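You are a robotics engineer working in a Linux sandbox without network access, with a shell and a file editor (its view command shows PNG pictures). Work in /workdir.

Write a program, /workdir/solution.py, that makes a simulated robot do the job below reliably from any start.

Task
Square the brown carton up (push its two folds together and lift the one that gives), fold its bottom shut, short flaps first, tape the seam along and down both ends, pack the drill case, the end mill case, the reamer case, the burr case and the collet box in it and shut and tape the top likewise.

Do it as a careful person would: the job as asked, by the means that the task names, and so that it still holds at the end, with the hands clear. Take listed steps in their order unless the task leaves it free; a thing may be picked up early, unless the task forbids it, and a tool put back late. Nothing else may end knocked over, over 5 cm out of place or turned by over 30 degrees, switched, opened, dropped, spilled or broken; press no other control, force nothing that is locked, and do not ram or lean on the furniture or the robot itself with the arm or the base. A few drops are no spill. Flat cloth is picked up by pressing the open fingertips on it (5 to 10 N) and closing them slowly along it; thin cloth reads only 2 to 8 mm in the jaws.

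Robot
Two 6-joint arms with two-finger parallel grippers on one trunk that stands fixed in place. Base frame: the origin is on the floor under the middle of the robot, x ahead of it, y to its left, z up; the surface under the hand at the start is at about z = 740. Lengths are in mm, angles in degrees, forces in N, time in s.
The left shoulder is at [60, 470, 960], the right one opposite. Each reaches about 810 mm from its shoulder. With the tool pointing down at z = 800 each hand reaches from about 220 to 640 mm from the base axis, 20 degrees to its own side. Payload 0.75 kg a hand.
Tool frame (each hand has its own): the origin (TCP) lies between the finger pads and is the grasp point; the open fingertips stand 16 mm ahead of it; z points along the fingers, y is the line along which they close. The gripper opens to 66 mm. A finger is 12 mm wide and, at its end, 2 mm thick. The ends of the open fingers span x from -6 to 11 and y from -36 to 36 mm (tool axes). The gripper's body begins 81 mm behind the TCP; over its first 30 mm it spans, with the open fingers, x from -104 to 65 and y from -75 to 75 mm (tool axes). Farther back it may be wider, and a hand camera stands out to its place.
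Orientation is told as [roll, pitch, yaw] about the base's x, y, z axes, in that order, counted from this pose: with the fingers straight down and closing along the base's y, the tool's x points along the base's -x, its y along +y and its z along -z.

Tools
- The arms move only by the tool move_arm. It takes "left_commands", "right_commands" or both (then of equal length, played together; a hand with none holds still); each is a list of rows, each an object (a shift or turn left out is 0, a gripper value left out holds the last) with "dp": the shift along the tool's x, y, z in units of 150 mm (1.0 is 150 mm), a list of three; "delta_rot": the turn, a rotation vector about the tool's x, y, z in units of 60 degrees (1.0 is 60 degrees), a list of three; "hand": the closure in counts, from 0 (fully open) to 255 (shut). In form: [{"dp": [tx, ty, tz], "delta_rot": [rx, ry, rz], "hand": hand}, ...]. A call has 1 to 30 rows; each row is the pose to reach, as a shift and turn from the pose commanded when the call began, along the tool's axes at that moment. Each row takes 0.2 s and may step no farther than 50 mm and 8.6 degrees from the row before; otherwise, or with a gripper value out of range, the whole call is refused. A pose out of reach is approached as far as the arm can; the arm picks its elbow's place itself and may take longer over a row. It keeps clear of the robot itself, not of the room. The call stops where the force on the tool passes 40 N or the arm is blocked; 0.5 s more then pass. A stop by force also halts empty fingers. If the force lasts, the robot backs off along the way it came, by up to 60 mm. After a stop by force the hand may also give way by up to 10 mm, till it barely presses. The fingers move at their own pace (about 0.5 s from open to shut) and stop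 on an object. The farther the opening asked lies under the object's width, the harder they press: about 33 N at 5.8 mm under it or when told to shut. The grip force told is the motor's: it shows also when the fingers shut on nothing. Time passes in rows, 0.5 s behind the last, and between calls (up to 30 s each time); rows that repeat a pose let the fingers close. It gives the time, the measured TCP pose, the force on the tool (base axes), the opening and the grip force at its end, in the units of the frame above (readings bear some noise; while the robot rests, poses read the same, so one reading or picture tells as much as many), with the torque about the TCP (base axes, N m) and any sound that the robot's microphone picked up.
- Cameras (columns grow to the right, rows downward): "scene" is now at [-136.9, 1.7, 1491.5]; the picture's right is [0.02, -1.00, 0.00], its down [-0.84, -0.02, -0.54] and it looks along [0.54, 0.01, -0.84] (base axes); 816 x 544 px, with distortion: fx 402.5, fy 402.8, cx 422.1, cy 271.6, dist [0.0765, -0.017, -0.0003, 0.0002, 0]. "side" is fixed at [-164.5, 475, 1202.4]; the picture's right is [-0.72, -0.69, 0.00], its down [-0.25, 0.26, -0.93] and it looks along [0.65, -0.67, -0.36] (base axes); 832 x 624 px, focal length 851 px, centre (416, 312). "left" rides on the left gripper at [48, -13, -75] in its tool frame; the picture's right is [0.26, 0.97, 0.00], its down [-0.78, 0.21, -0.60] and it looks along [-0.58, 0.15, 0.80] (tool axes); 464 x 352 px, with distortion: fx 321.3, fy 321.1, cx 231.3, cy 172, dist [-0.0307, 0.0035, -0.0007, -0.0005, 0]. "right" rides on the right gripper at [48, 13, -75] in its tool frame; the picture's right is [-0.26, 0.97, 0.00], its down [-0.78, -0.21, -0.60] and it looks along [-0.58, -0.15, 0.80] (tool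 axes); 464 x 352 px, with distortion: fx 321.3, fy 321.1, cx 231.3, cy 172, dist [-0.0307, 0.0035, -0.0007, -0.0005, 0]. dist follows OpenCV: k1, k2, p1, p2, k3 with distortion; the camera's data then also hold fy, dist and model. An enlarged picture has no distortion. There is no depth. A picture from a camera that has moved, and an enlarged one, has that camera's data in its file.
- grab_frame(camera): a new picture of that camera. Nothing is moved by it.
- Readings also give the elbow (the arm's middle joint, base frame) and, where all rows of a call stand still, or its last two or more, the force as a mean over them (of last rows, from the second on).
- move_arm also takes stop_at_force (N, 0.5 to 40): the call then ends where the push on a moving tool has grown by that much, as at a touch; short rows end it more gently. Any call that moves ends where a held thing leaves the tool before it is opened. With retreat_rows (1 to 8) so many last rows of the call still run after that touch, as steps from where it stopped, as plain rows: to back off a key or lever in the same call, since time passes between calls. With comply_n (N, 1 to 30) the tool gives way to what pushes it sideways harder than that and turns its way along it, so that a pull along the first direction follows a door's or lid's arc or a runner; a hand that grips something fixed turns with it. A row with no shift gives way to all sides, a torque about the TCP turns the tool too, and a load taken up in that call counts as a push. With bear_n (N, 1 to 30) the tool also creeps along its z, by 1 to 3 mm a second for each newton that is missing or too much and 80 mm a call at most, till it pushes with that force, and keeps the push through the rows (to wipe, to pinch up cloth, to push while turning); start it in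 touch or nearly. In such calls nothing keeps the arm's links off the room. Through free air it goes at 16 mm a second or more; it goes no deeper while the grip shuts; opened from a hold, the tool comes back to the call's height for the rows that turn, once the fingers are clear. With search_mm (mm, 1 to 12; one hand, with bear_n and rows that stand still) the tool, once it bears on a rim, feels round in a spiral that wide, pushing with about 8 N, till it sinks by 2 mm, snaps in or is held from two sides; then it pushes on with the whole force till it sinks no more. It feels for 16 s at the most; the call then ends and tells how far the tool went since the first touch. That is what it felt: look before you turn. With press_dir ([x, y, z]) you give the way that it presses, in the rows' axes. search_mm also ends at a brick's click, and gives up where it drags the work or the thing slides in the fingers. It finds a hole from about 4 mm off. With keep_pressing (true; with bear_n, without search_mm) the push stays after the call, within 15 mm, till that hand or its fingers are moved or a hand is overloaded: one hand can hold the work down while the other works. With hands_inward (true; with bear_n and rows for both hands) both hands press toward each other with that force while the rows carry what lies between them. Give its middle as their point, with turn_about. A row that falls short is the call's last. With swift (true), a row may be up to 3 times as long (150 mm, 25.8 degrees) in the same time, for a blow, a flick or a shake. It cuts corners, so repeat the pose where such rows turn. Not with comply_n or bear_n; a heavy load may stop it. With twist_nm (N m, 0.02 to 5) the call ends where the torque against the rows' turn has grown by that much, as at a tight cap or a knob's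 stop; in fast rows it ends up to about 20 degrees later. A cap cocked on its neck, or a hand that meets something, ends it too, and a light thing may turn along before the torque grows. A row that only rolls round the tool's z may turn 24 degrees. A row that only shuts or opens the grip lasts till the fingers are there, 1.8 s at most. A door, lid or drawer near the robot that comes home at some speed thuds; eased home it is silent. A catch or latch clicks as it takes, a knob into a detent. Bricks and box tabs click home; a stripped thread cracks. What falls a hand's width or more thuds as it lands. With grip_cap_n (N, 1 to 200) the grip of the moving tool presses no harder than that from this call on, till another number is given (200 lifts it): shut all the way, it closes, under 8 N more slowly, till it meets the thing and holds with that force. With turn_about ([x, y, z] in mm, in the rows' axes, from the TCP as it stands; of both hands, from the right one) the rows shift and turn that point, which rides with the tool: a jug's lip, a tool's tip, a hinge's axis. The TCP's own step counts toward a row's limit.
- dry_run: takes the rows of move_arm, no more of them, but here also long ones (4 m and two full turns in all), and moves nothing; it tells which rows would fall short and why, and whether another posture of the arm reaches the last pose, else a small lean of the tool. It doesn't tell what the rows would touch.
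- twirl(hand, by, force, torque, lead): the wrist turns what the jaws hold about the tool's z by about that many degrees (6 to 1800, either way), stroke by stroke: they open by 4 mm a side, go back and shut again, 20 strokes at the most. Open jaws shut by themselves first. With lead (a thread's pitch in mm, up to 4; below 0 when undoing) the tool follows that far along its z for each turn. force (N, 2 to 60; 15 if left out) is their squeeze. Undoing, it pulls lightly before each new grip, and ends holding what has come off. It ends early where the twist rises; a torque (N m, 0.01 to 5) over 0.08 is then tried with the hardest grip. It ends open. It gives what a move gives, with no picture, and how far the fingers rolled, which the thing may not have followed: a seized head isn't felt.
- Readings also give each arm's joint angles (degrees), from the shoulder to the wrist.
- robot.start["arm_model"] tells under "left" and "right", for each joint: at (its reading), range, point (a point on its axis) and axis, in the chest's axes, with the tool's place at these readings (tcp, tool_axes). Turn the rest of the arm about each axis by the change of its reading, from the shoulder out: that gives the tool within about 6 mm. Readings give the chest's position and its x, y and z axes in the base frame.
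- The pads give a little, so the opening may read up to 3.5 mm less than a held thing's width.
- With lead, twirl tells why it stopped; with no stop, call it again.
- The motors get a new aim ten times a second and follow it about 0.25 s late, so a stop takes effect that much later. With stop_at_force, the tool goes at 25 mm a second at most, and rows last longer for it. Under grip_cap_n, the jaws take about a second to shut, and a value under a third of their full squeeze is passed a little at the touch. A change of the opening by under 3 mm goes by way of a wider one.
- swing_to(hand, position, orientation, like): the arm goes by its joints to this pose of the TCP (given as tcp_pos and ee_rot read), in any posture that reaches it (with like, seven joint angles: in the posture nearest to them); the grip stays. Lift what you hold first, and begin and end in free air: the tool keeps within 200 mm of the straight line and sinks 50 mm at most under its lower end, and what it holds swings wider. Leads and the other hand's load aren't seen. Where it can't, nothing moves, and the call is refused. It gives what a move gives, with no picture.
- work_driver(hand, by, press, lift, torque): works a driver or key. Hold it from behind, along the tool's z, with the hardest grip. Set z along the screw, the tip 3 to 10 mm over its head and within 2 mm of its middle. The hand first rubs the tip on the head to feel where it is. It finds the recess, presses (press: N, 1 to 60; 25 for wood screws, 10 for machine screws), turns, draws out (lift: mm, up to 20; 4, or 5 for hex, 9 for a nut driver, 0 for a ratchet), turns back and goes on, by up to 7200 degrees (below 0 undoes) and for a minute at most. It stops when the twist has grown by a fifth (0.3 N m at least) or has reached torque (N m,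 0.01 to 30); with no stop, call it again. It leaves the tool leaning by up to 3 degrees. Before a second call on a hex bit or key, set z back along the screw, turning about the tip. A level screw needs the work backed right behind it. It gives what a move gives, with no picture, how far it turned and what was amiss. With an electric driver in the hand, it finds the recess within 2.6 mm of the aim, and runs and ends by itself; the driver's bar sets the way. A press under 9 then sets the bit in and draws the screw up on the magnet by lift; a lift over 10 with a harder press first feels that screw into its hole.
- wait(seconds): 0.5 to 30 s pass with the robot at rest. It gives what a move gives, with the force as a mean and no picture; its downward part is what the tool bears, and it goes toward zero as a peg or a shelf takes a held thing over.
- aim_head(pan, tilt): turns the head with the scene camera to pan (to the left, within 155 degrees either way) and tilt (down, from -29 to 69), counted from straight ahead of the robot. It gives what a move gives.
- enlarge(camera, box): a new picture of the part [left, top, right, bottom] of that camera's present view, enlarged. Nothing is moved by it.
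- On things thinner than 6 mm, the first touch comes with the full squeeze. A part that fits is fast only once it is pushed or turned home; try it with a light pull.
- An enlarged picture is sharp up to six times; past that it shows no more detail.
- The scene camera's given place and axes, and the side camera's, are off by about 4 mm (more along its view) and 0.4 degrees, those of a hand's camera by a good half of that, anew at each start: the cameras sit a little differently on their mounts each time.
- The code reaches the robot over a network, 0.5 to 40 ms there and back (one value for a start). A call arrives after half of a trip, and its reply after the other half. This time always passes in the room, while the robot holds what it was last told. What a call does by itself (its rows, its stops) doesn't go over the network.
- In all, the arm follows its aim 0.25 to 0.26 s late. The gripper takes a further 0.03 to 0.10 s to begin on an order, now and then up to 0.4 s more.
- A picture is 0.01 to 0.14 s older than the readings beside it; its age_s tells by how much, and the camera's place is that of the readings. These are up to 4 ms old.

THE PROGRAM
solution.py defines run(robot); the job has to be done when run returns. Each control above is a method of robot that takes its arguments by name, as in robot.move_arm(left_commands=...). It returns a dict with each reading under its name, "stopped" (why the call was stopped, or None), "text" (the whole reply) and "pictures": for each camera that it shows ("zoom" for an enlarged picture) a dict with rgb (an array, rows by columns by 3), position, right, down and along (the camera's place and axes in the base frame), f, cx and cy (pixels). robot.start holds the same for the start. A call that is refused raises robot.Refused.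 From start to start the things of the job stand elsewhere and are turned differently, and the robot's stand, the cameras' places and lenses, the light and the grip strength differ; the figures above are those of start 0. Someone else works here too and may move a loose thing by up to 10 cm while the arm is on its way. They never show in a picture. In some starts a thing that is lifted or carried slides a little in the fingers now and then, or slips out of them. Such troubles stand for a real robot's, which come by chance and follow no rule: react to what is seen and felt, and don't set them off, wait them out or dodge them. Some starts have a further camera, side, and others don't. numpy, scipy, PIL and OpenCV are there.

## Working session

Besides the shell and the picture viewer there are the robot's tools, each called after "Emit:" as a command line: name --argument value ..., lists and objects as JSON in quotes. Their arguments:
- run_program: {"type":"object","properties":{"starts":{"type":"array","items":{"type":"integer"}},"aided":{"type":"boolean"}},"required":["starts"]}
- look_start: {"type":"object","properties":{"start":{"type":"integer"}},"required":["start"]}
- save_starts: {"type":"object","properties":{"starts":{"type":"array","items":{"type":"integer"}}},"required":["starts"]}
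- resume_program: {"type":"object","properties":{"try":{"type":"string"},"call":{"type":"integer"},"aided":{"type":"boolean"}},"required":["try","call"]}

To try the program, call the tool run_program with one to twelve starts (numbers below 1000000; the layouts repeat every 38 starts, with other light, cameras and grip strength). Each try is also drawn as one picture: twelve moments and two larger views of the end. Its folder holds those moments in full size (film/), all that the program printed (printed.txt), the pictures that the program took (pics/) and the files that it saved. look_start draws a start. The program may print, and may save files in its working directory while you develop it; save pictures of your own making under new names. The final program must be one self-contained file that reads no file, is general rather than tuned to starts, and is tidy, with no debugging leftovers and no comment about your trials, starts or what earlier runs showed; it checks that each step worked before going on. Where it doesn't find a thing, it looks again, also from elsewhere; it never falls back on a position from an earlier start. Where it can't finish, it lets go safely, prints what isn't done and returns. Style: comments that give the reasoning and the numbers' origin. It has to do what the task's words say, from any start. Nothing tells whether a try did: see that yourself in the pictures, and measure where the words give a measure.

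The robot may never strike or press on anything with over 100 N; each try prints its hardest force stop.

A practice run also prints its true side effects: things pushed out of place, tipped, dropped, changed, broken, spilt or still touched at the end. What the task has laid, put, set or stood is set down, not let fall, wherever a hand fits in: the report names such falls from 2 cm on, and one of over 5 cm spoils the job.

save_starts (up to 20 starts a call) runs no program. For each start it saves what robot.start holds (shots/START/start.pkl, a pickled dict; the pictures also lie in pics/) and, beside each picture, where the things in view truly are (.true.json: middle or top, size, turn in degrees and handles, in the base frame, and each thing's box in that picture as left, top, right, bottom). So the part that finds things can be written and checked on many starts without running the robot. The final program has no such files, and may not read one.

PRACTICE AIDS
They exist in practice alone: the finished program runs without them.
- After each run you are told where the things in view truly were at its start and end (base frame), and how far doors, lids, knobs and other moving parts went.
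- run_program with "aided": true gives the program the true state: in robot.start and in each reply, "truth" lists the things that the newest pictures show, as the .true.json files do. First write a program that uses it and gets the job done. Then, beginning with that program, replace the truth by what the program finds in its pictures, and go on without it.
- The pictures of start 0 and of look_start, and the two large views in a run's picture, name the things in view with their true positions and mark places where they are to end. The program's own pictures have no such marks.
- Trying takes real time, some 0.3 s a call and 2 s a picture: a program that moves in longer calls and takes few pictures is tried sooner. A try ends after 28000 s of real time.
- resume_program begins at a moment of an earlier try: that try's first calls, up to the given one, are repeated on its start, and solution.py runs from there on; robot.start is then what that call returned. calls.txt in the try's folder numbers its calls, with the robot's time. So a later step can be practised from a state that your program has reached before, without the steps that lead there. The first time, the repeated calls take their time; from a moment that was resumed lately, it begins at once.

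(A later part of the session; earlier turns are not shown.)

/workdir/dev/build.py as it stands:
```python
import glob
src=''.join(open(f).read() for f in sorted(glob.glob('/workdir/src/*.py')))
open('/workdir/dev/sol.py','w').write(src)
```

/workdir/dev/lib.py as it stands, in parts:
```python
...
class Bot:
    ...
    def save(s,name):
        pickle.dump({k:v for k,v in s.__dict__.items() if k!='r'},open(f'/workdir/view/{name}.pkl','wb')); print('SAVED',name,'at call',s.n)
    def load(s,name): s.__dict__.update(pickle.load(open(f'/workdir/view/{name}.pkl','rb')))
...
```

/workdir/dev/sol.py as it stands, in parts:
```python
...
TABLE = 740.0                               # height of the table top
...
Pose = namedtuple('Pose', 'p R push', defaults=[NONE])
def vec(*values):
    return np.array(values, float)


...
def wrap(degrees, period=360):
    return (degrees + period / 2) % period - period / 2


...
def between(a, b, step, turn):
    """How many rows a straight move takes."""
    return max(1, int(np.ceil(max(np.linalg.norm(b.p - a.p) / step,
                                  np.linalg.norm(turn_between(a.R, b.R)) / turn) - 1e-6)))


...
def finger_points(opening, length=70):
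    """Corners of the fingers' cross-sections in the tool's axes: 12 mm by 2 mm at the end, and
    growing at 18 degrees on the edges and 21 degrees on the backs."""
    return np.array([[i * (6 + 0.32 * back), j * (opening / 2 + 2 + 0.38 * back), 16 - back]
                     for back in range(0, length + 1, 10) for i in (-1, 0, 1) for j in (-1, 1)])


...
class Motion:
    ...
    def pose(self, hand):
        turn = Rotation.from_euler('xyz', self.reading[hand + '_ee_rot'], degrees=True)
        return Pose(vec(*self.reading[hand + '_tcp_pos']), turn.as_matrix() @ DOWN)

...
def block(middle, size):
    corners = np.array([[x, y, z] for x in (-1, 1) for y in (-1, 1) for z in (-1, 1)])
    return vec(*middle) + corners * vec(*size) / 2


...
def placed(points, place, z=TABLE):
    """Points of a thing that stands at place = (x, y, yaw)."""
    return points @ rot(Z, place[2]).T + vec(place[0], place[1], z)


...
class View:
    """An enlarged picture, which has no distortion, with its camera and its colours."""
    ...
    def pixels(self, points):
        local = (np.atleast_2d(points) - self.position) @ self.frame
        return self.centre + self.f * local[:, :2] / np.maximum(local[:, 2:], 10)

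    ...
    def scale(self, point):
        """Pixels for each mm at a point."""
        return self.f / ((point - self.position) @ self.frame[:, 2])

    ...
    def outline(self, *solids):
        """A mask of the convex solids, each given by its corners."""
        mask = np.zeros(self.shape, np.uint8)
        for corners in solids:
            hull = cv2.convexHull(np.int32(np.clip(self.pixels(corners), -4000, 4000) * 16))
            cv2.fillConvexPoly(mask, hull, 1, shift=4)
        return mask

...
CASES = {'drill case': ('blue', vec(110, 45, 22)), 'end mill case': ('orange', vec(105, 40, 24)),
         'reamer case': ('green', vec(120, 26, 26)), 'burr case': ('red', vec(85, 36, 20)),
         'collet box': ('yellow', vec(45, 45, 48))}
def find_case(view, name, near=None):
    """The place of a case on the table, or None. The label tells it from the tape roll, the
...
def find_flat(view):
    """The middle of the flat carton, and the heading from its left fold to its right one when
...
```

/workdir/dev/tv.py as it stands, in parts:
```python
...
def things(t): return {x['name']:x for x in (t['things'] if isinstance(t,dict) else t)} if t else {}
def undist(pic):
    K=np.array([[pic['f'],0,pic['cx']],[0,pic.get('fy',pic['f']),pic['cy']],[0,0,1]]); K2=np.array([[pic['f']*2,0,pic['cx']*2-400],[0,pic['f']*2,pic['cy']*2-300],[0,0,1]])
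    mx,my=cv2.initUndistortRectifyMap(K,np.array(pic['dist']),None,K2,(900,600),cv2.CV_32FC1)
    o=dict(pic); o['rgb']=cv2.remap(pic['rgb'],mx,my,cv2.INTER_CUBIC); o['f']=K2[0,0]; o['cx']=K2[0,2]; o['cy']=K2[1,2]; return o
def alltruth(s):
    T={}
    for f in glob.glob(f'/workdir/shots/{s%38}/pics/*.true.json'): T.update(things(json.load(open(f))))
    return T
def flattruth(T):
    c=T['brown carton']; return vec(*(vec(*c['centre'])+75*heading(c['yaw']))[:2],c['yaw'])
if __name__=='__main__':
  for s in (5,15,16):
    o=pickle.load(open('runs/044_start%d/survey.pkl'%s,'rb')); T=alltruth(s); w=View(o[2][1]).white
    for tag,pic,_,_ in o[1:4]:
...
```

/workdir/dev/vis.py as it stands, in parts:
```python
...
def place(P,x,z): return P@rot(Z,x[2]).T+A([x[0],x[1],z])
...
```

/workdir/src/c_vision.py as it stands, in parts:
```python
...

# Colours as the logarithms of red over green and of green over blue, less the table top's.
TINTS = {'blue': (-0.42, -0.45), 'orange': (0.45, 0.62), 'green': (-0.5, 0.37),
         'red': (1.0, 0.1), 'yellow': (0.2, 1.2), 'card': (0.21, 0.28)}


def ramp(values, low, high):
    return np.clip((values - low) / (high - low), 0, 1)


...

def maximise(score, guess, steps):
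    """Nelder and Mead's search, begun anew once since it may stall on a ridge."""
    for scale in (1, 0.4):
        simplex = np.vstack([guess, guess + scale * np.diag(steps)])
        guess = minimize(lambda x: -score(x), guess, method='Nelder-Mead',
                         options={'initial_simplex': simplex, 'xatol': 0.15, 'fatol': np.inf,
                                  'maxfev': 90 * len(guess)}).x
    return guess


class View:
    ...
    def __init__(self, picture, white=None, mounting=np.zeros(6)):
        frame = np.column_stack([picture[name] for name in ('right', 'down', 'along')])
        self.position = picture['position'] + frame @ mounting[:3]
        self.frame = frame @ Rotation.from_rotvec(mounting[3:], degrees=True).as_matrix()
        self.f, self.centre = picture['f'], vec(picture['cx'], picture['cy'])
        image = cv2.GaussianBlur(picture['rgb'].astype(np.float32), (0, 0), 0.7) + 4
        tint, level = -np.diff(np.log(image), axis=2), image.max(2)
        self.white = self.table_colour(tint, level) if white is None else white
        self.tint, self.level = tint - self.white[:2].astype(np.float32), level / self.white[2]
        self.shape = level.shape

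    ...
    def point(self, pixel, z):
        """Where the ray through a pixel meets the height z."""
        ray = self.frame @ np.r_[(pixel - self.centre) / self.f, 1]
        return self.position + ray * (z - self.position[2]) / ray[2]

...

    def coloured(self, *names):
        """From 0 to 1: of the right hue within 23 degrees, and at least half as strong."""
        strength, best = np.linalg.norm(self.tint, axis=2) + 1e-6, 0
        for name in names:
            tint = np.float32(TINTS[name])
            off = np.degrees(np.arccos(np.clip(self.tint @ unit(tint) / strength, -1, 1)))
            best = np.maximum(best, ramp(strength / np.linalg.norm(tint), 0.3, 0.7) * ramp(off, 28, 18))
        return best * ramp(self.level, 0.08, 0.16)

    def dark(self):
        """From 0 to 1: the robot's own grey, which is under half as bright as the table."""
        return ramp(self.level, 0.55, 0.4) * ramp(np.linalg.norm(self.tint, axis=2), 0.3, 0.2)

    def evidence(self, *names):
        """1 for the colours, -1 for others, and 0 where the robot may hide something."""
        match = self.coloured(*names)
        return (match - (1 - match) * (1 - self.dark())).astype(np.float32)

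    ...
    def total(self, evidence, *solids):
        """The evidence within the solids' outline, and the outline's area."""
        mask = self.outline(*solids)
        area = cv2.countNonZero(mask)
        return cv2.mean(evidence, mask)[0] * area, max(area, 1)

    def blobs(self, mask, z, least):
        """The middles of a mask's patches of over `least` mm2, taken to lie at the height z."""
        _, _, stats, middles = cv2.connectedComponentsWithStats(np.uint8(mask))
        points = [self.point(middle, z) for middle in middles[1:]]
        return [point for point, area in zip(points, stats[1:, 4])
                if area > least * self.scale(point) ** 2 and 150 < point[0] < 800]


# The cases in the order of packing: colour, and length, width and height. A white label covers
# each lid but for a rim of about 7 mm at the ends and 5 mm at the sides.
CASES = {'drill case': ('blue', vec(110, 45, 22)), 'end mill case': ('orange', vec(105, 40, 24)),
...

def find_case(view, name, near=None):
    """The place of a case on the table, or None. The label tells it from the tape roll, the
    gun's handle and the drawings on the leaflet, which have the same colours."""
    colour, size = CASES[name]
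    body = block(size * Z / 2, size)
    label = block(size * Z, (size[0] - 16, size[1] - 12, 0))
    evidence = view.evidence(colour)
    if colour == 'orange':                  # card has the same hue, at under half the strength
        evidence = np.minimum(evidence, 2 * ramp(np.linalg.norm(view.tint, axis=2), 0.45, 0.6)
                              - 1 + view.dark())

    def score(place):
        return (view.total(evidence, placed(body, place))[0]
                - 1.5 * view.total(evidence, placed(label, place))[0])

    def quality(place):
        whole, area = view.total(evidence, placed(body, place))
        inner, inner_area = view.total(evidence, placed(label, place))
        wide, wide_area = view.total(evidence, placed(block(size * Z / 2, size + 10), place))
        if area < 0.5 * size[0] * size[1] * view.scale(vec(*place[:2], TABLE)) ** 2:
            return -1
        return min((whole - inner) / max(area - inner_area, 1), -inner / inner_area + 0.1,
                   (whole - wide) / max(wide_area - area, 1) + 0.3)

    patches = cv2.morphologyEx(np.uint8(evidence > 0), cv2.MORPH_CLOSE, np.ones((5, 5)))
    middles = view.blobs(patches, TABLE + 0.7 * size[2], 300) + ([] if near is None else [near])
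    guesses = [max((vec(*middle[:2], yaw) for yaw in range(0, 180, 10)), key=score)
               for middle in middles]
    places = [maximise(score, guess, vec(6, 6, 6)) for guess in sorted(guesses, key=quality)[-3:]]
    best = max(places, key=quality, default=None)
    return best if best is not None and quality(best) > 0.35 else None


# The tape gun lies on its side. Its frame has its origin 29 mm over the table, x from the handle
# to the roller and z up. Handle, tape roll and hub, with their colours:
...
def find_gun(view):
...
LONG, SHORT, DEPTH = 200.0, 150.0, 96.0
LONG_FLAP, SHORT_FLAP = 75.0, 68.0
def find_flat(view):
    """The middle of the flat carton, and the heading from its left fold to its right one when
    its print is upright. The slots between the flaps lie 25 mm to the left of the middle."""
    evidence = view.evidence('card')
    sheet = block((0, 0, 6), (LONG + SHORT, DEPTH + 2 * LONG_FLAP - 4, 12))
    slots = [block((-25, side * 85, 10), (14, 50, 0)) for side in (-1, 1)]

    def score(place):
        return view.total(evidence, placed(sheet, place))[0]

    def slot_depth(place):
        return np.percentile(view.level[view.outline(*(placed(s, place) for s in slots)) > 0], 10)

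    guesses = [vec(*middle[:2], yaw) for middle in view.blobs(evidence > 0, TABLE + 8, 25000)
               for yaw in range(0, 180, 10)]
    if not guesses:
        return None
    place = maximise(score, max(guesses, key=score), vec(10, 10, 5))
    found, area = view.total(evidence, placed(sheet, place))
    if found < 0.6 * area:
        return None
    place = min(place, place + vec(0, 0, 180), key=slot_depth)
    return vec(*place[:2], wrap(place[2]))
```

View /workdir/view/s.png

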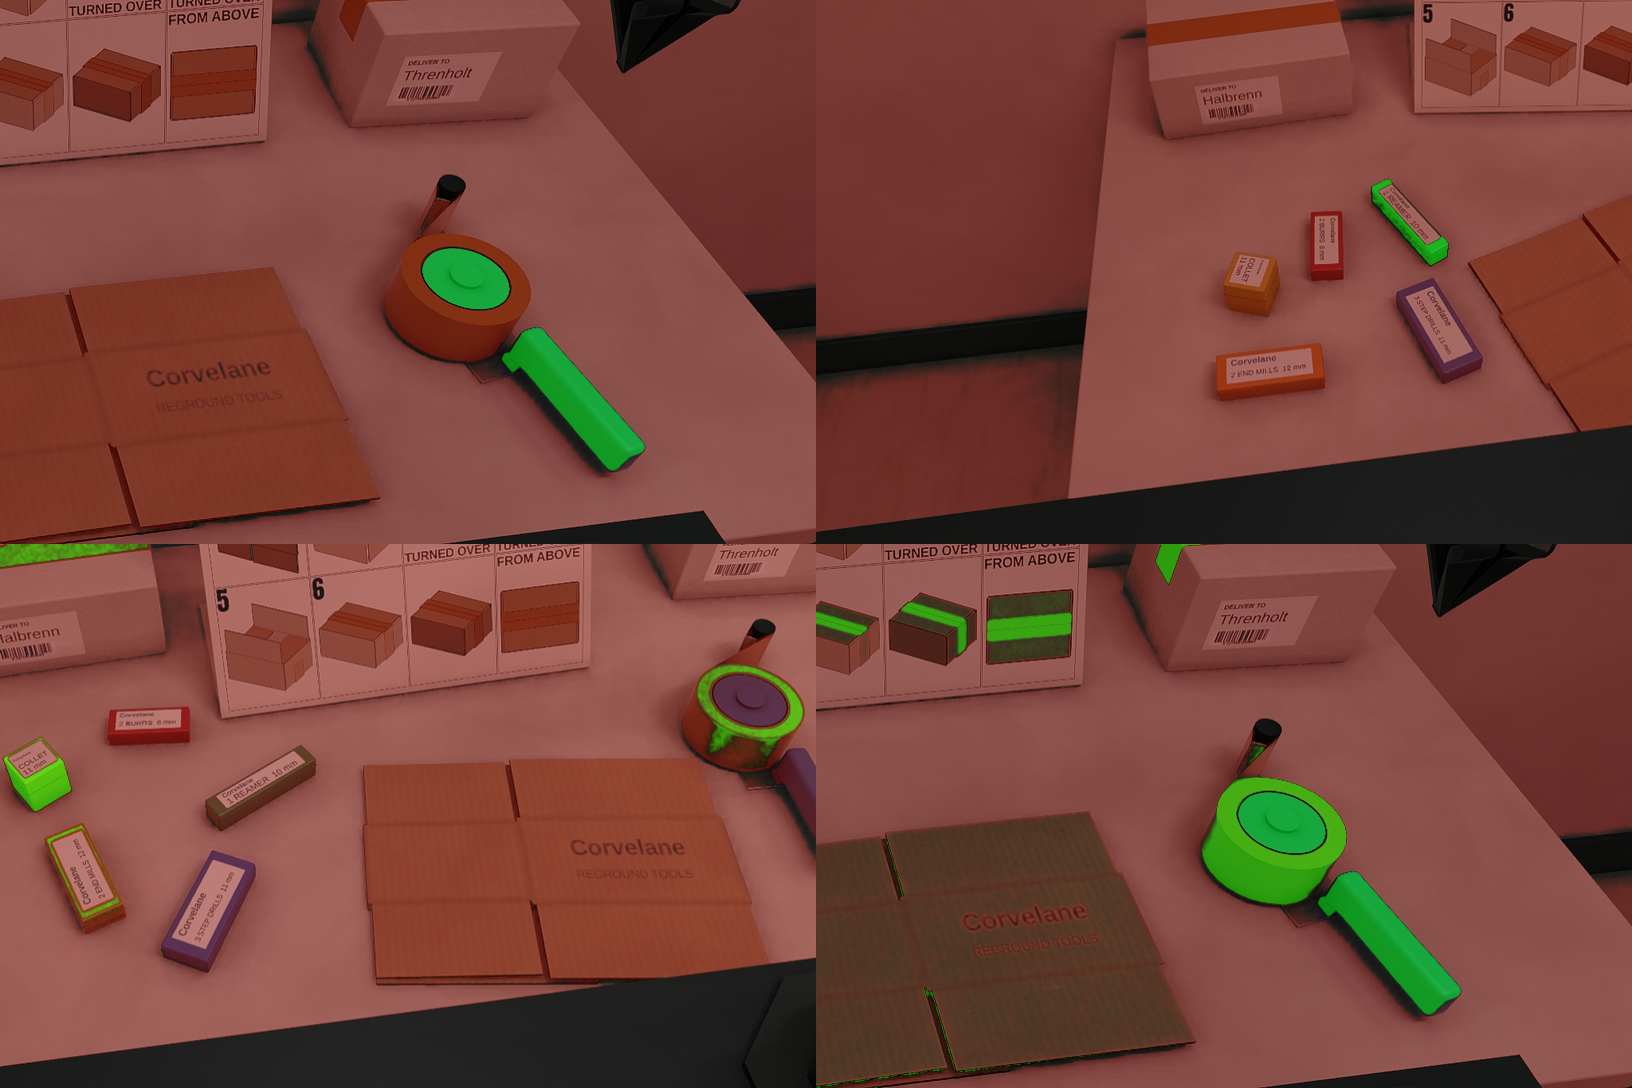

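```bash
cd /workdir; cat > dev/t1.py <<'EOF'
from tv import *
D={}
for s in range(38):
    st=pickle.load(open(f'shots/{s}/start.pkl','rb')); T=alltruth(s)
    for cam in ('scene','left','right'):
        pic=st['pictures'][cam]
        if cam=='scene': pic=undist(pic)
        try: v=View(pic)
        except Trouble: continue
        S=np.linalg.norm(v.tint,axis=2); H=np.degrees(np.arctan2(v.tint[...,1],v.tint[...,0]))%360
        so={n:placed(block(sz*Z/2,sz),vec(*T[n]['centre'][:2],T[n]['yaw'])) for n,(c,sz) in CASES.items() if n in T}
        if 'brown carton' in T: so['card']=placed(block((0,0,5),(300,200,0)),flattruth(T))
        for n,P in so.items():
            k=(v.outline(P)>0)&(S>(.3 if n!='card' else .12))&(v.level>.15)
            if k.sum()>150: D.setdefault((n,cam=='scene'),[]).append(np.r_[np.percentile(H[k],[15,50,85]),np.percentile(S[k],[15,50,85])*100,np.percentile(v.level[k],[10,90])*100])
        D.setdefault(('white',cam=='scene'),[]).append(np.r_[v.white[:2]*100,v.white[2]])
for k,x in sorted(D.items()): x=np.array(x); print(k,len(x),'p10',np.percentile(x,10,0).round(),'med',np.median(x,0).round(),'p90',np.percentile(x,90,0).round())
EOF
python3 dev/t1.py
```

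```text
('burr case', False) 28 p10 [ 1.  2.  4. 38. 62. 91. 45. 87.] med [ 2.  4.  6. 46. 76. 95. 51. 94.] p90 [  3.   5. 209.  54.  85. 100.  79. 101.]
('burr case', True) 37 p10 [ 1.  4.  6. 38. 60. 88. 40. 81.] med [ 3.  5.  8. 42. 75. 94. 48. 88.] p90 [  4.   7.  66.  48.  85. 100.  54.  94.]
('card', False) 48 p10 [52. 54. 55. 31. 33. 34. 67. 81.] med [53. 55. 56. 32. 34. 35. 72. 85.] p90 [55. 57. 59. 33. 34. 35. 81. 92.]
('card', True) 35 p10 [52. 53. 55. 31. 32. 33. 73. 86.] med [52. 54. 56. 32. 33. 35. 79. 92.] p90 [55. 57. 58. 33. 34. 35. 84. 98.]
('collet box', False) 29 p10 [ 75.  79.  80.  47.  98. 115.  53.  93.] med [ 77.  80.  81.  57. 108. 123.  60. 105.] p90 [ 78.  80.  81.  67. 116. 128.  78. 113.]
('collet box', True) 38 p10 [ 75.  78.  80.  44.  94. 118.  48.  90.] med [ 76.  79.  81.  51. 107. 125.  58. 102.] p90 [ 77.  80.  81.  59. 114. 131.  65. 110.]
('drill case', False) 35 p10 [232. 235. 240.  37.  54.  62.  39.  74.] med [234. 237. 242.  41.  60.  70.  62.  87.] p90 [237. 239. 243.  46.  67.  74.  70.  95.]
('drill case', True) 38 p10 [234. 236. 240.  36.  48.  64.  35.  72.] med [234. 237. 241.  39.  57.  67.  44.  82.] p90 [236. 240. 243.  43.  61.  70.  49.  87.]
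('end mill case', False) 33 p10 [ 41.  48.  52.  38.  60.  72.  58. 102.] med [ 45.  52.  57.  44.  72.  87.  82. 116.] p90 [ 47.  54.  60.  49.  80. 100.  93. 122.]
('end mill case', True) 38 p10 [ 42.  49.  54.  37.  60.  80.  56. 104.] med [ 45.  52.  56.  42.  69.  88.  63. 111.] p90 [ 48.  55.  58.  48.  80.  97.  68. 116.]
('reamer case', False) 30 p10 [140. 142. 146.  36.  46.  56.  34.  60.] med [142. 144. 147.  42.  54.  66.  40.  68.] p90 [146. 148. 149.  48.  64.  70.  59.  76.]
('reamer case', True) 38 p10 [137. 141. 144.  35.  48.  61.  32.  61.] med [140. 143. 146.  41.  56.  64.  37.  65.] p90 [143. 145. 148.  46.  62.  69.  42.  71.]
('white', False) 76 p10 [ -2.   6. 147.] med [  2.  11. 170.] p90 [  6.  14. 202.]
('white', True) 38 p10 [ -1.   6. 151.] med [  2.  11. 168.] p90 [  5.  14. 190.]
```

```bash
cd /workdir; python3 - <<'EOF'
import re
s=open('src/c_vision.py').read()
s=s.replace("""# Colours as the logarithms of red over green and of green over blue, less the table top's.
TINTS = {'blue': (-0.42, -0.45), 'orange': (0.45, 0.62), 'green': (-0.5, 0.37),
         'red': (1.0, 0.1), 'yellow': (0.2, 1.2), 'card': (0.21, 0.28)}
""","""# A tint is the logarithms of red over green and of green over blue, less the table top's; shade
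# hardly changes it. For each colour: its tint's direction, how far that may be off (halfway to
# the next colour), and the least strength. Orange and card differ in strength alone.
COLOURS = {'red': (5, 22, 0.38), 'orange': (52, 15, 0.46), 'card': (54, 22, 0.17),
           'yellow': (80, 13, 0.5), 'green': (144, 40, 0.27), 'blue': (238, 40, 0.29)}
""")
s=s.replace("""        self.tint, self.level = tint - self.white[:2].astype(np.float32), level / self.white[2]
""","""        tint -= self.white[:2]
        self.strength, self.hue = cv2.cartToPolar(tint[..., 0], tint[..., 1], angleInDegrees=True)
        self.level = level / np.float32(self.white[2])
""")
a=s.index("    def coloured("); b=s.index("    def evidence(")
s=s[:a]+'''    def coloured(self, *names):
        """From 0 to 1: how surely each pixel has one of the colours."""
        best = 0
        for hue, off, least in (COLOURS[name] for name in names):
            best = np.maximum(best, ramp(self.strength, 0.7 * least, 1.3 * least)
                              * ramp(np.abs(wrap(self.hue - hue)), off + 4, off - 4))
        return best * ramp(self.level, 0.08, 0.16)

    def dark(self):
        """From 0 to 1: the robot's own grey, which is under half as bright as the table."""
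        return ramp(self.level, 0.55, 0.4) * ramp(self.strength, 0.3, 0.2)

'''+s[b:]
s=s.replace("# each lid but for a rim of about 7 mm at the ends and 5 mm at the sides.","# four fifths of each lid's length and width.")
s=s.replace("(size[0] - 16, size[1] - 12, 0)","size * (0.8, 0.8, 0)")
a=s.index("    if colour == 'orange'"); b=s.index("    def score(place):")
s=s[:a]+"\n"+s[b:]
s=s.replace("""        return min((whole - inner) / max(area - inner_area, 1), -inner / inner_area + 0.1,
""","""        grey = view.total(np.float32(view.strength < 0.2), placed(label, place))[0] / inner_area
        return min((whole - inner) / max(area - inner_area, 1), grey - 0.2,
""")
s=s.replace("""    sheet = block((0, 0, 6), (LONG + SHORT, DEPTH + 2 * LONG_FLAP - 4, 12))
""","""    # The long walls lie lowest on the left and uppermost on the right, the short ones between.
    sheets = [block((x, 0, z), (wall, DEPTH + 2 * flap, 4)) for x, z, wall, flap in
              ((-75, 2, LONG, LONG_FLAP), (75, 10, LONG, LONG_FLAP),
               (-100, 8, SHORT, SHORT_FLAP), (100, 4, SHORT, SHORT_FLAP))]
""")
s=s.replace("view.total(evidence, placed(sheet, place))","view.total(evidence, *(placed(sheet, place) for sheet in sheets))")
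open('src/c_vision.py','w').write(s)
s=open('dev/tv.py').read()
s=s.replace("""    c=T['brown carton']; return""","""    if 'brown carton' not in T: return np.full(3,np.nan)
    c=T['brown carton']; return""")
s=s.replace("T=alltruth(s); w=","T=alltruth(s); [T.update(things(x[2])) for x in o]; w=")
open('dev/tv.py','w').write(s)
EOF
python3 dev/build.py; python3 dev/tv.py
```

```text
5 left 2.4s dril[ 6.8 -0.3 -0.2] end [7.7 0.5 0.8] ream[ 9.  -0.6  0.2] burr[9.2 1.  0.3] coll[ 7.  -0.1 -0.7] flat[ 4.9 -1.3  1.9] gunNone
5 mid 2.8s dril[ 6.4 -0.3 -0.2] end [ 8.   1.6 -1.1] ream[ 9.1 -1.1  0.6] flat[ 4.4 -1.5  1.5] gunNone
5 gun 1.9s dril[   0.4 -663.5   25.7] flat[ 4.5 -2.7  1.9] gun[-0.4 -0.9 -0.1]
15 left 2.3s dril[-0.5  0.2  0.1] end [-0.5 -0.3 -0.6] ream[-1.  -0.9 -0.2] burr[-1.1 -0.3  0.4] coll[ 0.1 -0.3  5.7] flat[-69.   32.   90.9] gunNone
15 mid 2.3s dril[-1.1  0.  -0.2] end [-1.1  0.   1.3] ream[-1.4 -0.5 -0.5] burr[-1.3 -0.6  0.4] coll[-1.  -0.4  4. ] flat[-2.6 -0.8  1.9] gunNone
15 gun 1.7s flat[-2.8 -0.6  1.8] gun[-6.6  3.8 -0.5]
16 left 2.9s dril[ 5.   3.2 -0.2] end [ 4.7  3.4 -0.4] ream[6.  4.1 1.2] burr[6.3 2.7 1. ] coll[ 5.   2.7 -5.7] flatNone gunNone
16 mid 2.8s dril[4.6 2.5 0.2] end [ 4.8  3.  -0.4] ream[6.  4.4 0.3] burr[6.3 2.6 0.6] coll[  6.7   2.2 -28.8] flat[4.8 3.3 2.5] gun[ 0.9  7.9 -0.3]
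16 gun 1.4s flat[5.  3.9 3.1] gun[ 1.2  7.9 -0.2]
```

```bash
cd /workdir; cat >> dev/tv.py <<'EOF'
def draw(pic,v,groups,crop=None,size=(540,400)):
    im=pic['rgb'].copy(); k=1
    if crop is not None:
        c=v.pixels(crop[0])[0]; w=crop[1]*v.scale(crop[0]); k=size[0]/w; M=np.float32([[k,0,size[0]/2-k*c[0]],[0,k,size[1]/2-k*c[1]]]); im=cv2.warpAffine(im,M,size,flags=cv2.INTER_CUBIC)
    else: k=size[0]/im.shape[1]; M=np.float32([[k,0,0],[0,k,0]]); im=cv2.warpAffine(im,M,size,flags=cv2.INTER_AREA)
    for P in groups: cv2.polylines(im,[cv2.convexHull(np.int32((v.pixels(P)@M[:,:2].T+M[:,2])*16))],True,(255,0,255),1,cv2.LINE_AA,4)
    return im
def sheet(ims,cols=3):
    from PIL import Image
    ims=list(ims); ims+=[0*ims[0]]*(-len(ims)%cols); Image.fromarray(np.vstack([np.hstack(ims[i:i+cols]) for i in range(0,len(ims),cols)])).save('/workdir/view/s.png')
EOF
cat > dev/t1.py <<'EOF'
from tv import *
ims=[]
for s,i,n in ((5,3,'drill case'),(16,2,'collet box'),(15,5,'collet box'),(15,5,'drill case')):
    o=pickle.load(open('runs/044_start%d/survey.pkl'%s,'rb')); w=View(o[2][1]).white; v=View(o[i][1],w); p=find_case(v,n); sz=CASES[n][1]
    if p is not None: ims.append(draw(o[i][1],v,[placed(block(sz*Z/2,sz),p),placed(block(sz*Z,sz*(.8,.8,0)),p)],(vec(*p[:2],760),180)))
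for s in (5,16):
    o=pickle.load(open('runs/044_start%d/survey.pkl'%s,'rb')); v=View(o[2][1]); p=find_flat(v)
    ims.append(draw(o[2][1],v,[placed(block((x, 0, z), (wall, DEPTH + 2 * flap, 4)),p) for x, z, wall, flap in ((-75, 2, LONG, LONG_FLAP), (75, 10, LONG, LONG_FLAP),(-100, 8, SHORT, SHORT_FLAP), (100, 4, SHORT, SHORT_FLAP))],(vec(*p[:2],750),430)))
sheet(ims)
EOF
python3 dev/t1.py
```

```text
(no output)
```

View /workdir/view/s.png

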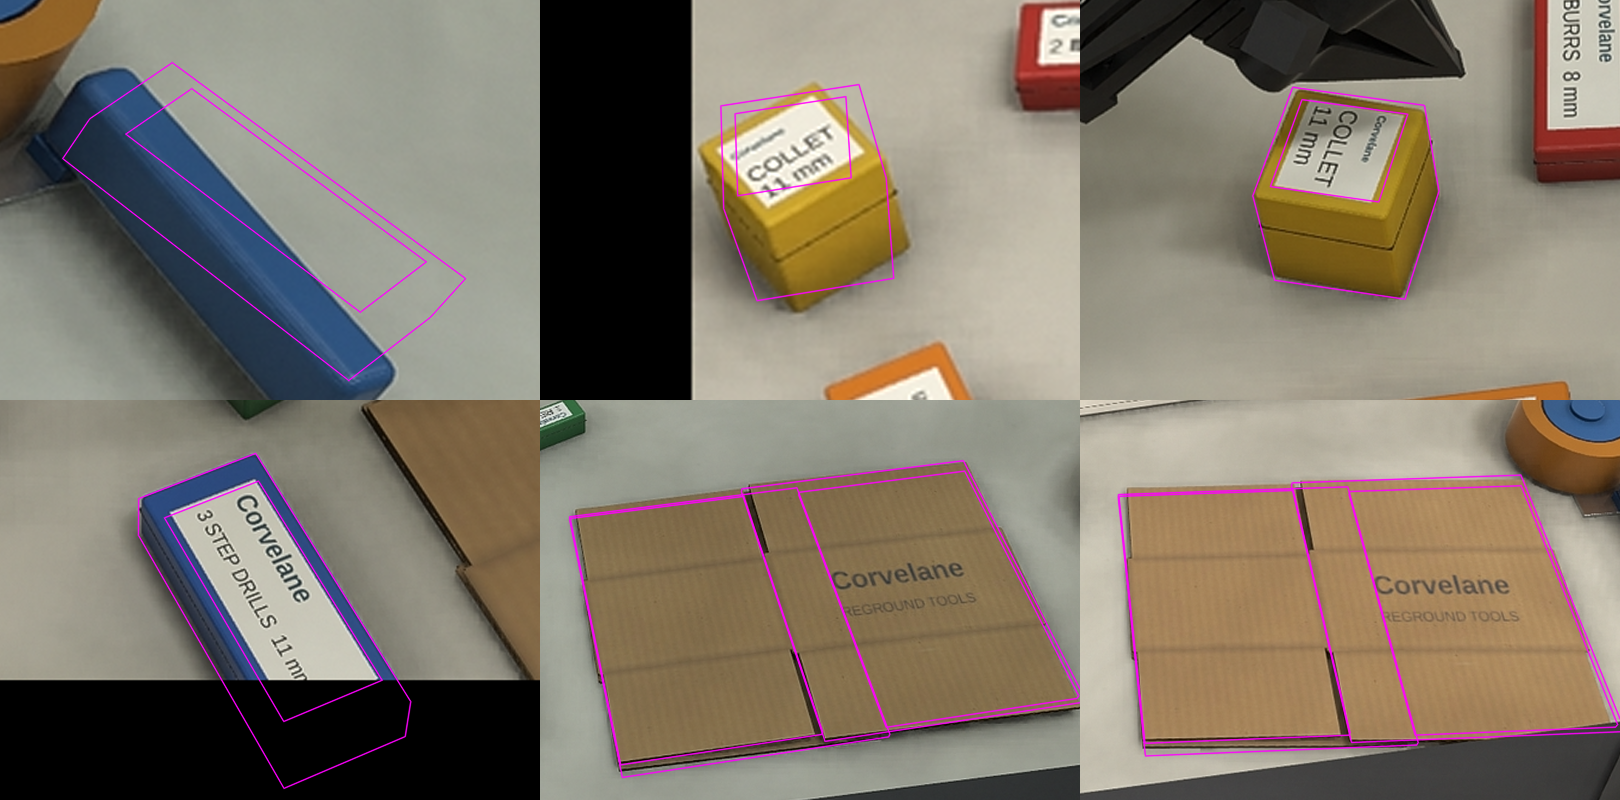

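```bash
cd /workdir; python3 - <<'EOF'
s=open('src/c_vision.py').read()
a=s.index("def find_case("); b=s.index("# The tape gun lies")
s=s[:a]+'''def find_case(view, name, near=None):
    """The place of a case on the table, or None. The label and its rim tell it from the tape
    roll, the gun's handle and the drawings on the leaflet, which have the same colours."""
    colour, size = CASES[name]
    body, halo = block(size * Z / 2, size), block(size * Z / 2, size + 12)
    lid, label = block(size * Z, size * (1, 1, 0)), block(size * Z, size * (0.8, 0.75, 0))
    evidence = view.evidence(colour)

    def score(place):
        return (view.total(evidence, placed(body, place))[0]
                - 1.5 * view.total(evidence, placed(label, place))[0])

    def best_turn(middle):
        return max((vec(*middle[:2], yaw) for yaw in range(0, 180, 10)), key=score)

    def quality(place):
        masks = [view.outline(placed(solid, place)) > 0 for solid in (label, lid, body, halo)]
        if masks[1].sum() < 0.4 * size[0] * size[1] * view.scale(vec(*place[:2], TABLE)) ** 2:
            return -1
        rim, around = evidence[masks[1] & ~masks[0]], evidence[masks[3] & ~masks[2]]
        return min(rim.sum() / (np.abs(rim).sum() + 0.2 * rim.size + 1) + 0.2,
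                   np.mean(view.strength[masks[0]] < 0.2) - 0.1, np.mean(around < 0.5) - 0.3)

    patches = cv2.morphologyEx(np.uint8(evidence > 0), cv2.MORPH_CLOSE, np.ones((5, 5)))
    middles = view.blobs(patches, TABLE + 0.7 * size[2], 300) + ([] if near is None else [near])
    places = [maximise(score, best_turn(maximise(score, guess, vec(6, 6, 6), 1)), vec(4, 4, 5))
              for guess in sorted(map(best_turn, middles), key=quality)[-3:]]
    best = max(places, key=quality, default=None)
    return best if best is not None and quality(best) > 0.35 else None


'''+s[b:]
s=s.replace('''def maximise(score, guess, steps):
    """Nelder and Mead's search, begun anew once since it may stall on a ridge."""
    for scale in (1, 0.4):''','''def maximise(score, guess, steps, rounds=2):
    """Nelder and Mead's search, begun anew with shorter steps since it may stall on a ridge."""
    for scale in 0.5 ** np.arange(rounds):''')
a=s.index("    # The long walls lie lowest"); b=s.index("    slots = ")
s=s[:a]+"    sheet = block((0, 0, 5), (LONG + SHORT, DEPTH + 2 * LONG_FLAP, 6))\n"+s[b:]
s=s.replace("view.total(evidence, *(placed(sheet, place) for sheet in sheets))","view.total(evidence, placed(sheet, place))")
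open('src/c_vision.py','w').write(s)
EOF
python3 dev/build.py; python3 dev/tv.py; cat > dev/t2.py <<'EOF'
from tv import *
for s in range(38):
    st=pickle.load(open(f'shots/{s}/start.pkl','rb')); T=alltruth(s); pic=undist(st['pictures']['scene']); v=View(pic); E=[]; miss=[]
    for n in CASES:
        p=find_case(v,n)
        if p is None: miss.append(n[:4])
        else: E.append(np.r_[p[:2]-T[n]['centre'][:2],wrap(p[2]-T[n]['yaw'],90)])
    E=np.array(E); med=np.median(E,0)*(1,1,0); p=find_flat(v); g=find_gun(v); G=T.get('blue tape gun')
    print(s,'cam',med[:2],'dev',np.abs(E-med).max(0),miss,'flat',None if p is None else p-flattruth(T)-med,'gun',None if g is None else g if G is None else g-vec(*G['centre'][:2],G['yaw'])-med)
EOF
python3 dev/t2.py
```

```text
5 left 3.0s dril[ 6.8 -0.4 -0.2] end [ 7.4  0.6 -0.3] ream[ 8.7 -1.  -0.4] burr[ 8.9 -0.1  0.3] coll[ 8.2  0.5 -0.4] flat[ 6.6 -2.   1.2] gunNone
5 mid 3.4s dril[ 6.3 -0.3 -0.1] ream[ 8.7 -1.4  0.2] flat[ 5.6 -2.6  0.7] gunNone
5 gun 2.4s flat[ 5.7 -3.2  1. ] gun[-0.3 -0.9 -0.2]
15 left 3.5s dril[-1.7 -0.   0.7] end [-1.2 -0.2  0.2] ream[-0.9 -0.5 -0. ] burr[-0.9 -0.3  0.5] coll[-0.3  0.   3.8] flat[-67.5  31.7  91.1] gunNone
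15 mid 3.7s dril[-1.5  0.   0.4] end [-1.4 -0.4  0. ] ream[-1.4 -0.1  0.6] burr[-1.3 -0.6  0.3] coll[-0.3 -0.3  2. ] flat[-1.7 -1.   1.2] gunNone
15 gun 2.9s flat[-2.2 -0.6  1.1] gun[-6.5  3.8 -0.5]
16 left 3.5s dril[4.6 2.9 0.3] end [4.5 3.3 0.6] ream[ 5.6  4.1 -0.4] burr[4.8 2.9 0.6] coll[ 5.3  2.5 -4.6] flat[-40.7  58.9  92.2] gunNone
16 mid 3.6s dril[ 5.1  3.2 -0.2] end [4.5 3.3 0.1] ream[5.4 3.7 1.1] burr[4.4 2.8 0.4] coll[ 4.6  3.  -3.1] flat[5.2 2.4 1.6] gun[ 0.9  7.9 -0.3]
16 gun 2.4s flat[5.6 2.8 1.8] gun[ 1.8  7.8 -0.1]
0 cam [6.1 4.8] dev [0. 0. 0.] ['end ', 'ream', 'burr', 'coll'] flat [ 0.1 -2.6  0.8] gun None
1 cam [ 3.3 -1.4] dev [1.1 1.5 1.8] ['end ', 'coll'] flat [-0.7  1.4  1.2] gun [-7.5 10.7 -1. ]
2 cam [ 7.7 -1.1] dev [0.5 0.2 0.5] ['ream', 'burr', 'coll'] flat [-1.4 -0.7  0.6] gun None
3 cam [-0.5 -1.3] dev [0.4 0.5 0.8] ['end ', 'ream', 'coll'] flat [  0.5  -5.8 181.1] gun [ 494.8 -409.8   12.1]
4 cam [-1.6 -4.9] dev [1.6 1.2 0.9] ['ream', 'coll'] flat [3.7 1.5 1.6] gun None
5 cam [7.3 1.5] dev [0.  0.  0.1] ['end ', 'ream', 'burr', 'coll'] flat [-0.3 -3.1  0.7] gun None
6 cam [-6.1 -3.1] dev [0.  0.  0.6] ['end ', 'ream', 'burr', 'coll'] flat [-0.4  0.1  0.9] gun [ 395.3 -530.    22.7]
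7 cam [ 7.  -1.3] dev [0. 0. 0.] ['end ', 'ream', 'burr', 'coll'] flat [-7.6 -5.6  0.1] gun None
8 cam [ 0.3 -0.4] dev [0. 0. 0.] ['end ', 'ream', 'burr', 'coll'] flat [ 0.9 -1.7  0.9] gun None
9 cam [5.2 1.5] dev [0.1 1.2 1.2] ['end ', 'ream', 'coll'] flat [ 1.8 -1.6 -0. ] gun None
10 cam [-1.1 -4.9] dev [0.  0.  0.4] ['end ', 'ream', 'burr', 'coll'] flat [ 2.3 -2.7  1.3] gun [ 467.8 -540.2  -10.5]
11 cam [2.3 1.4] dev [0.  0.  0.4] ['end ', 'ream', 'burr', 'coll'] flat [-1.3 -1.8  1.9] gun [ 443.  -538.1   -0.1]
12 cam [0.3 2.7] dev [0.  0.  0.3] ['end ', 'ream', 'burr', 'coll'] flat [-0.3 -4.   0.6] gun [ 517.5 -669.4    9.9]
13 cam [-7.9 -5.3] dev [0.  0.  0.5] ['end ', 'ream', 'burr', 'coll'] flat [1.1 1.8 1.2] gun None
14 cam [-2.8 -6.2] dev [1.4 2.1 1. ] ['end ', 'coll'] flat [2.3 1.7 0.6] gun [ 441.7 -634.6   10. ]
15 cam [0.  0.3] dev [0.5 0.2 1.1] ['coll'] flat [-1.1 -0.3  0.9] gun [-4.2  3.9 -1.3]
16 cam [5.9 2.8] dev [0.  0.2 0.5] ['ream', 'burr', 'coll'] flat [nan nan nan] gun [ 452.  -568.1   -3.2]
17 cam [ 3.5 -3.1] dev [0.  0.  0.3] ['end ', 'ream', 'burr', 'coll'] flat [ 2.1 -2.3  0.5] gun None
18 cam [-1.4  4.1] dev [1.  0.5 0.4] ['end ', 'ream', 'coll'] flat [nan nan nan] gun None
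19 cam [-8.8  2.3] dev [1.4 0.8 0.4] ['ream', 'coll'] flat [0.3 1.7 0.6] gun [ 441.6 -576.3    9.6]
20 cam [-9.7 12.7] dev [0.7 1.2 2.3] ['ream', 'coll'] flat [ 1.1 -2.3  0.7] gun [ 436.8 -509.4   16.4]
21 cam [-6.8  3.9] dev [0.  0.  1.3] ['end ', 'ream', 'burr', 'coll'] flat [ 2.5 -2.4  0.7] gun [ 507.1 -520.    -4.3]
22 cam [1.2 2.6] dev [0.  0.  0.3] ['end ', 'ream', 'burr', 'coll'] flat [ 0.9 -1.2  1. ] gun [ 443.6 -480.4  -15.8]
23 cam [ 2.6 -0.8] dev [0.5 0.7 1.1] ['ream', 'coll'] flat [ 0.3 -1.6  0.8] gun [ 527.7 -655.4   -7.3]
24 cam [0.3 3.1] dev [0.4 0.8 4. ] ['end ', 'burr', 'coll'] flat [ 1.7 -3.   1.2] gun [ 513.8 -495.3    8.1]
25 cam [ 0.7 -0.4] dev [0.  0.  1.2] ['end ', 'ream', 'burr', 'coll'] flat [-1.7 -0.8 -0.2] gun None
numpy/_core/fromnumeric.py:3860: RuntimeWarning: Mean of empty slice.
  return _methods._mean(a, axis=axis, dtype=dtype,
numpy/_core/_methods.py:144: RuntimeWarning: invalid value encountered in scalar divide
  ret = ret.dtype.type(ret / rcount)
Traceback (most recent call last):
  File "/workdir/dev/t2.py", line 8, in <module>
    E=np.array(E); med=np.median(E,0)*(1,1,0); p=find_flat(v); g=find_gun(v); G=T.get('blue tape gun')
                       ~~~~~~~~~~~~~~^~~~~~~~
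TypeError: can't multiply sequence by non-int of type 'numpy.float64'
```

```bash
cd /workdir; python3 - <<'EOF'
s=open('src/c_vision.py').read()
s=s.replace("""        rim, around = evidence[masks[1] & ~masks[0]], evidence[masks[3] & ~masks[2]]
        return min(rim.sum() / (np.abs(rim).sum() + 0.2 * rim.size + 1) + 0.2,
                   np.mean(view.strength[masks[0]] < 0.2) - 0.1, np.mean(around < 0.5) - 0.3)
""","""        rim, around = masks[1] & ~masks[0] & ~hidden, masks[3] & ~masks[2]
        return min(np.sum(tinted[rim]) / (rim.sum() + 20) - 0.2,
                   np.mean(view.strength[masks[0]] < 0.2), np.mean(evidence[around] < 0.5) - 0.3)
""")
s=s.replace("""    evidence = view.evidence(colour)

    def score(place):
        return (view.total(evidence, placed(body""","""    evidence, hidden = view.evidence(colour), view.dark() > 0.5
    tinted = (view.strength > 0.15) & (np.abs(wrap(view.hue - COLOURS[colour][0])) < 30)

    def score(place):
        return (view.total(evidence, placed(body""")
s=s.replace("return best if best is not None and quality(best) > 0.35 else None","return best if best is not None and quality(best) > 0.4 else None")
a=s.index("    def slot_depth(place):"); b=s.index("    guesses = [vec(*middle[:2], yaw) for middle in view.blobs(evidence > 0, TABLE + 8")
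s=s[:a]+'''    def slot_depth(place):
        width = int(15 * view.scale(vec(*place[:2], TABLE)))
        lines = cv2.morphologyEx(view.level, cv2.MORPH_BLACKHAT, np.ones((width, width)))
        return view.total(lines, *(placed(slot, place) for slot in slots))[0]

'''+s[b:]
s=s.replace("""    found, area = view.total(evidence, placed(sheet, place))
    if found < 0.6 * area:
        return None
    place = min(place,""","""    whole = cv2.contourArea(cv2.convexHull(np.float32(view.pixels(placed(sheet, place)))))
    if score(place) < 0.65 * whole:
        return None
    place = max(place,""")
s+='''

def find_tip(view, pose):
    """The pixel where the end of the shut fingers is seen, or None. The last 30 mm of them are
    solid and dark, with something lighter all round."""
    tip = pose.p + 16 * pose.R[:, 2]
    wedge, fingers = (view.outline(pose.p + finger_points(0, length) @ pose.R.T) for length in (30, 70))
    middle, reach = view.pixels(tip)[0], int(26 * view.scale(tip))
    near = cv2.circle(np.zeros_like(wedge), np.int32(middle).tolist(), reach, 1, -1)
    pattern = np.float32(near) * (np.float32(wedge) - 0.5 * (fingers == 0))
    left, top = np.int32(middle) - reach
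    if min(left, top) < reach or left + 3 * reach > view.shape[1] or top + 3 * reach > view.shape[0]:
        return None
    dark = np.float32(ramp(view.level, 0.5, 0.35) * ramp(view.strength, 0.4, 0.25))
    match = cv2.matchTemplate(dark[top - reach:top + 3 * reach, left - reach:left + 3 * reach],
                              pattern[top:top + 2 * reach, left:left + 2 * reach], cv2.TM_CCORR)
    _, best, _, corner = cv2.minMaxLoc(match)
    return middle + corner - reach if best > 0.6 * pattern[pattern > 0].sum() else None
'''
open('src/c_vision.py','w').write(s)
EOF
python3 dev/build.py; python3 dev/tv.py;  cat > dev/t1.py <<'EOF'
from tv import *
from scipy.optimize import least_squares
ims=[]
for s in (5,15,16):
    o=pickle.load(open('runs/044_start%d/survey.pkl'%s,'rb')); T=alltruth(s); [T.update(things(x[2])) for x in o]; w=View(o[2][1]).white; obs=[]
    for tag,pic,_,_ in o[1:4]:
        v=View(pic,w)
        for n,(c,sz) in CASES.items():
            p=find_case(v,n)
            if p is not None: obs.append((pic,v.pixels(vec(*p[:2],740+.7*sz[2]))[0],vec(*T[n]['centre'][:2],740+.7*sz[2])))
        p=find_flat(v)
        if p is not None: obs.append((pic,v.pixels(vec(*p[:2],746))[0],vec(*flattruth(T)[:2],746)))
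    def px(pic,m,P):
        v=View.__new__(View); fr=np.column_stack([pic[k] for k in('right','down','along')]); v.position=pic['position']+fr@m[:3]; v.frame=fr@Rotation.from_rotvec(m[3:],degrees=True).as_matrix(); v.f=pic['f']; v.centre=vec(pic['cx'],pic['cy']); return v.pixels(P)[0]
    m=least_squares(lambda m:np.r_[np.concatenate([px(p,m,P)-u for p,u,P in obs])/.8,m/vec(4,4,6,.4,.4,.4)],np.zeros(6)).x; print(s,'mount',m[:3],np.round(m[3:],2).tolist())
    for tag,pic,_,hs in o[4:]:
        v0=View(pic,w); v=View(pic,w,m)
        for h in HANDS:
            P=Pose(*hs[h]); u=find_tip(v,P); tp=P.p+16*P.R[:,2]
            print('  ',tag,h,tp.round(),None if u is None else ('raw',(v0.point(u,tp[2])-tp)[:2],'true cam',(v.point(u,tp[2])-tp)[:2]))
            if u is not None and tag!='tips2': d=v.point(u,tp[2])-tp; ims.append(draw(pic,v,[P.p+d+finger_points(0,30)@P.R.T],(tp,150),(400,300)))
sheet(ims,4)
EOF
python3 dev/t1.py
```

```text
5 left 3.0s dril[ 6.8 -0.4 -0.2] end [ 7.4  0.6 -0.3] ream[ 8.7 -1.  -0.4] burr[ 8.9 -0.1  0.3] coll[ 8.2  0.5 -0.4] flat[ 6.6 -2.   1.2] gunNone
5 mid 3.9s dril[ 6.3 -0.3 -0.1] end [ 7.   1.4 -1. ] ream[ 8.7 -1.4  0.2] flat[ 5.6 -2.6  0.7] gunNone
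5 gun 2.7s flat[ 5.7 -3.2  1. ] gun[-0.3 -0.9 -0.2]
15 left 3.8s dril[-1.7 -0.   0.7] end [-1.2 -0.2  0.2] ream[-0.9 -0.5 -0. ] burr[-0.9 -0.3  0.5] coll[-0.3  0.   3.8] flatNone gunNone
15 mid 4.2s dril[-1.5  0.   0.4] end [-1.4 -0.4  0. ] ream[-1.4 -0.1  0.6] burr[-1.3 -0.6  0.3] coll[-0.3 -0.3  2. ] flat[-1.7 -1.   1.2] gunNone
15 gun 3.7s flat[-2.2 -0.6  1.1] gun[-6.5  3.8 -0.5]
16 left 4.1s dril[4.6 2.9 0.3] end [4.5 3.3 0.6] ream[ 5.6  4.1 -0.4] burr[4.8 2.9 0.6] coll[ 5.3  2.5 -4.6] flatNone gunNone
16 mid 5.0s dril[ 5.1  3.2 -0.2] end [4.5 3.3 0.1] ream[5.4 3.7 1.1] burr[4.4 2.8 0.4] coll[ 4.6  3.  -3.1] flat[5.2 2.4 1.6] gun[ 0.9  7.9 -0.3]
16 gun 2.9s flat[5.6 2.8 1.8] gun[ 1.8  7.8 -0.1]
5 mount [1.3 3.2 2.4] [-0.16, -0.12, -0.19]Traceback (most recent call last):
  File "/workdir/dev/t1.py", line 19, in <module>
    P=Pose(*hs[h]); u=find_tip(v,P); tp=P.p+16*P.R[:,2]
                      ~~~~~~~~^^^^^
  File "/workdir/dev/sol.py", line 637, in find_tip
    match = cv2.matchTemplate(dark[top - reach:top + 3 * reach, left - reach:left + 3 * reach],
                              pattern[top:top + 2 * reach, left:left + 2 * reach], cv2.TM_CCORR)
cv2.error: OpenCV(4.12.0) /io/opencv/modules/imgproc/src/templmatch.cpp:1168: error: (-215:Assertion failed) (depth == CV_8U || depth == CV_32F) && type == _templ.type() && _img.dims() <= 2 in function 'matchTemplate'
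```

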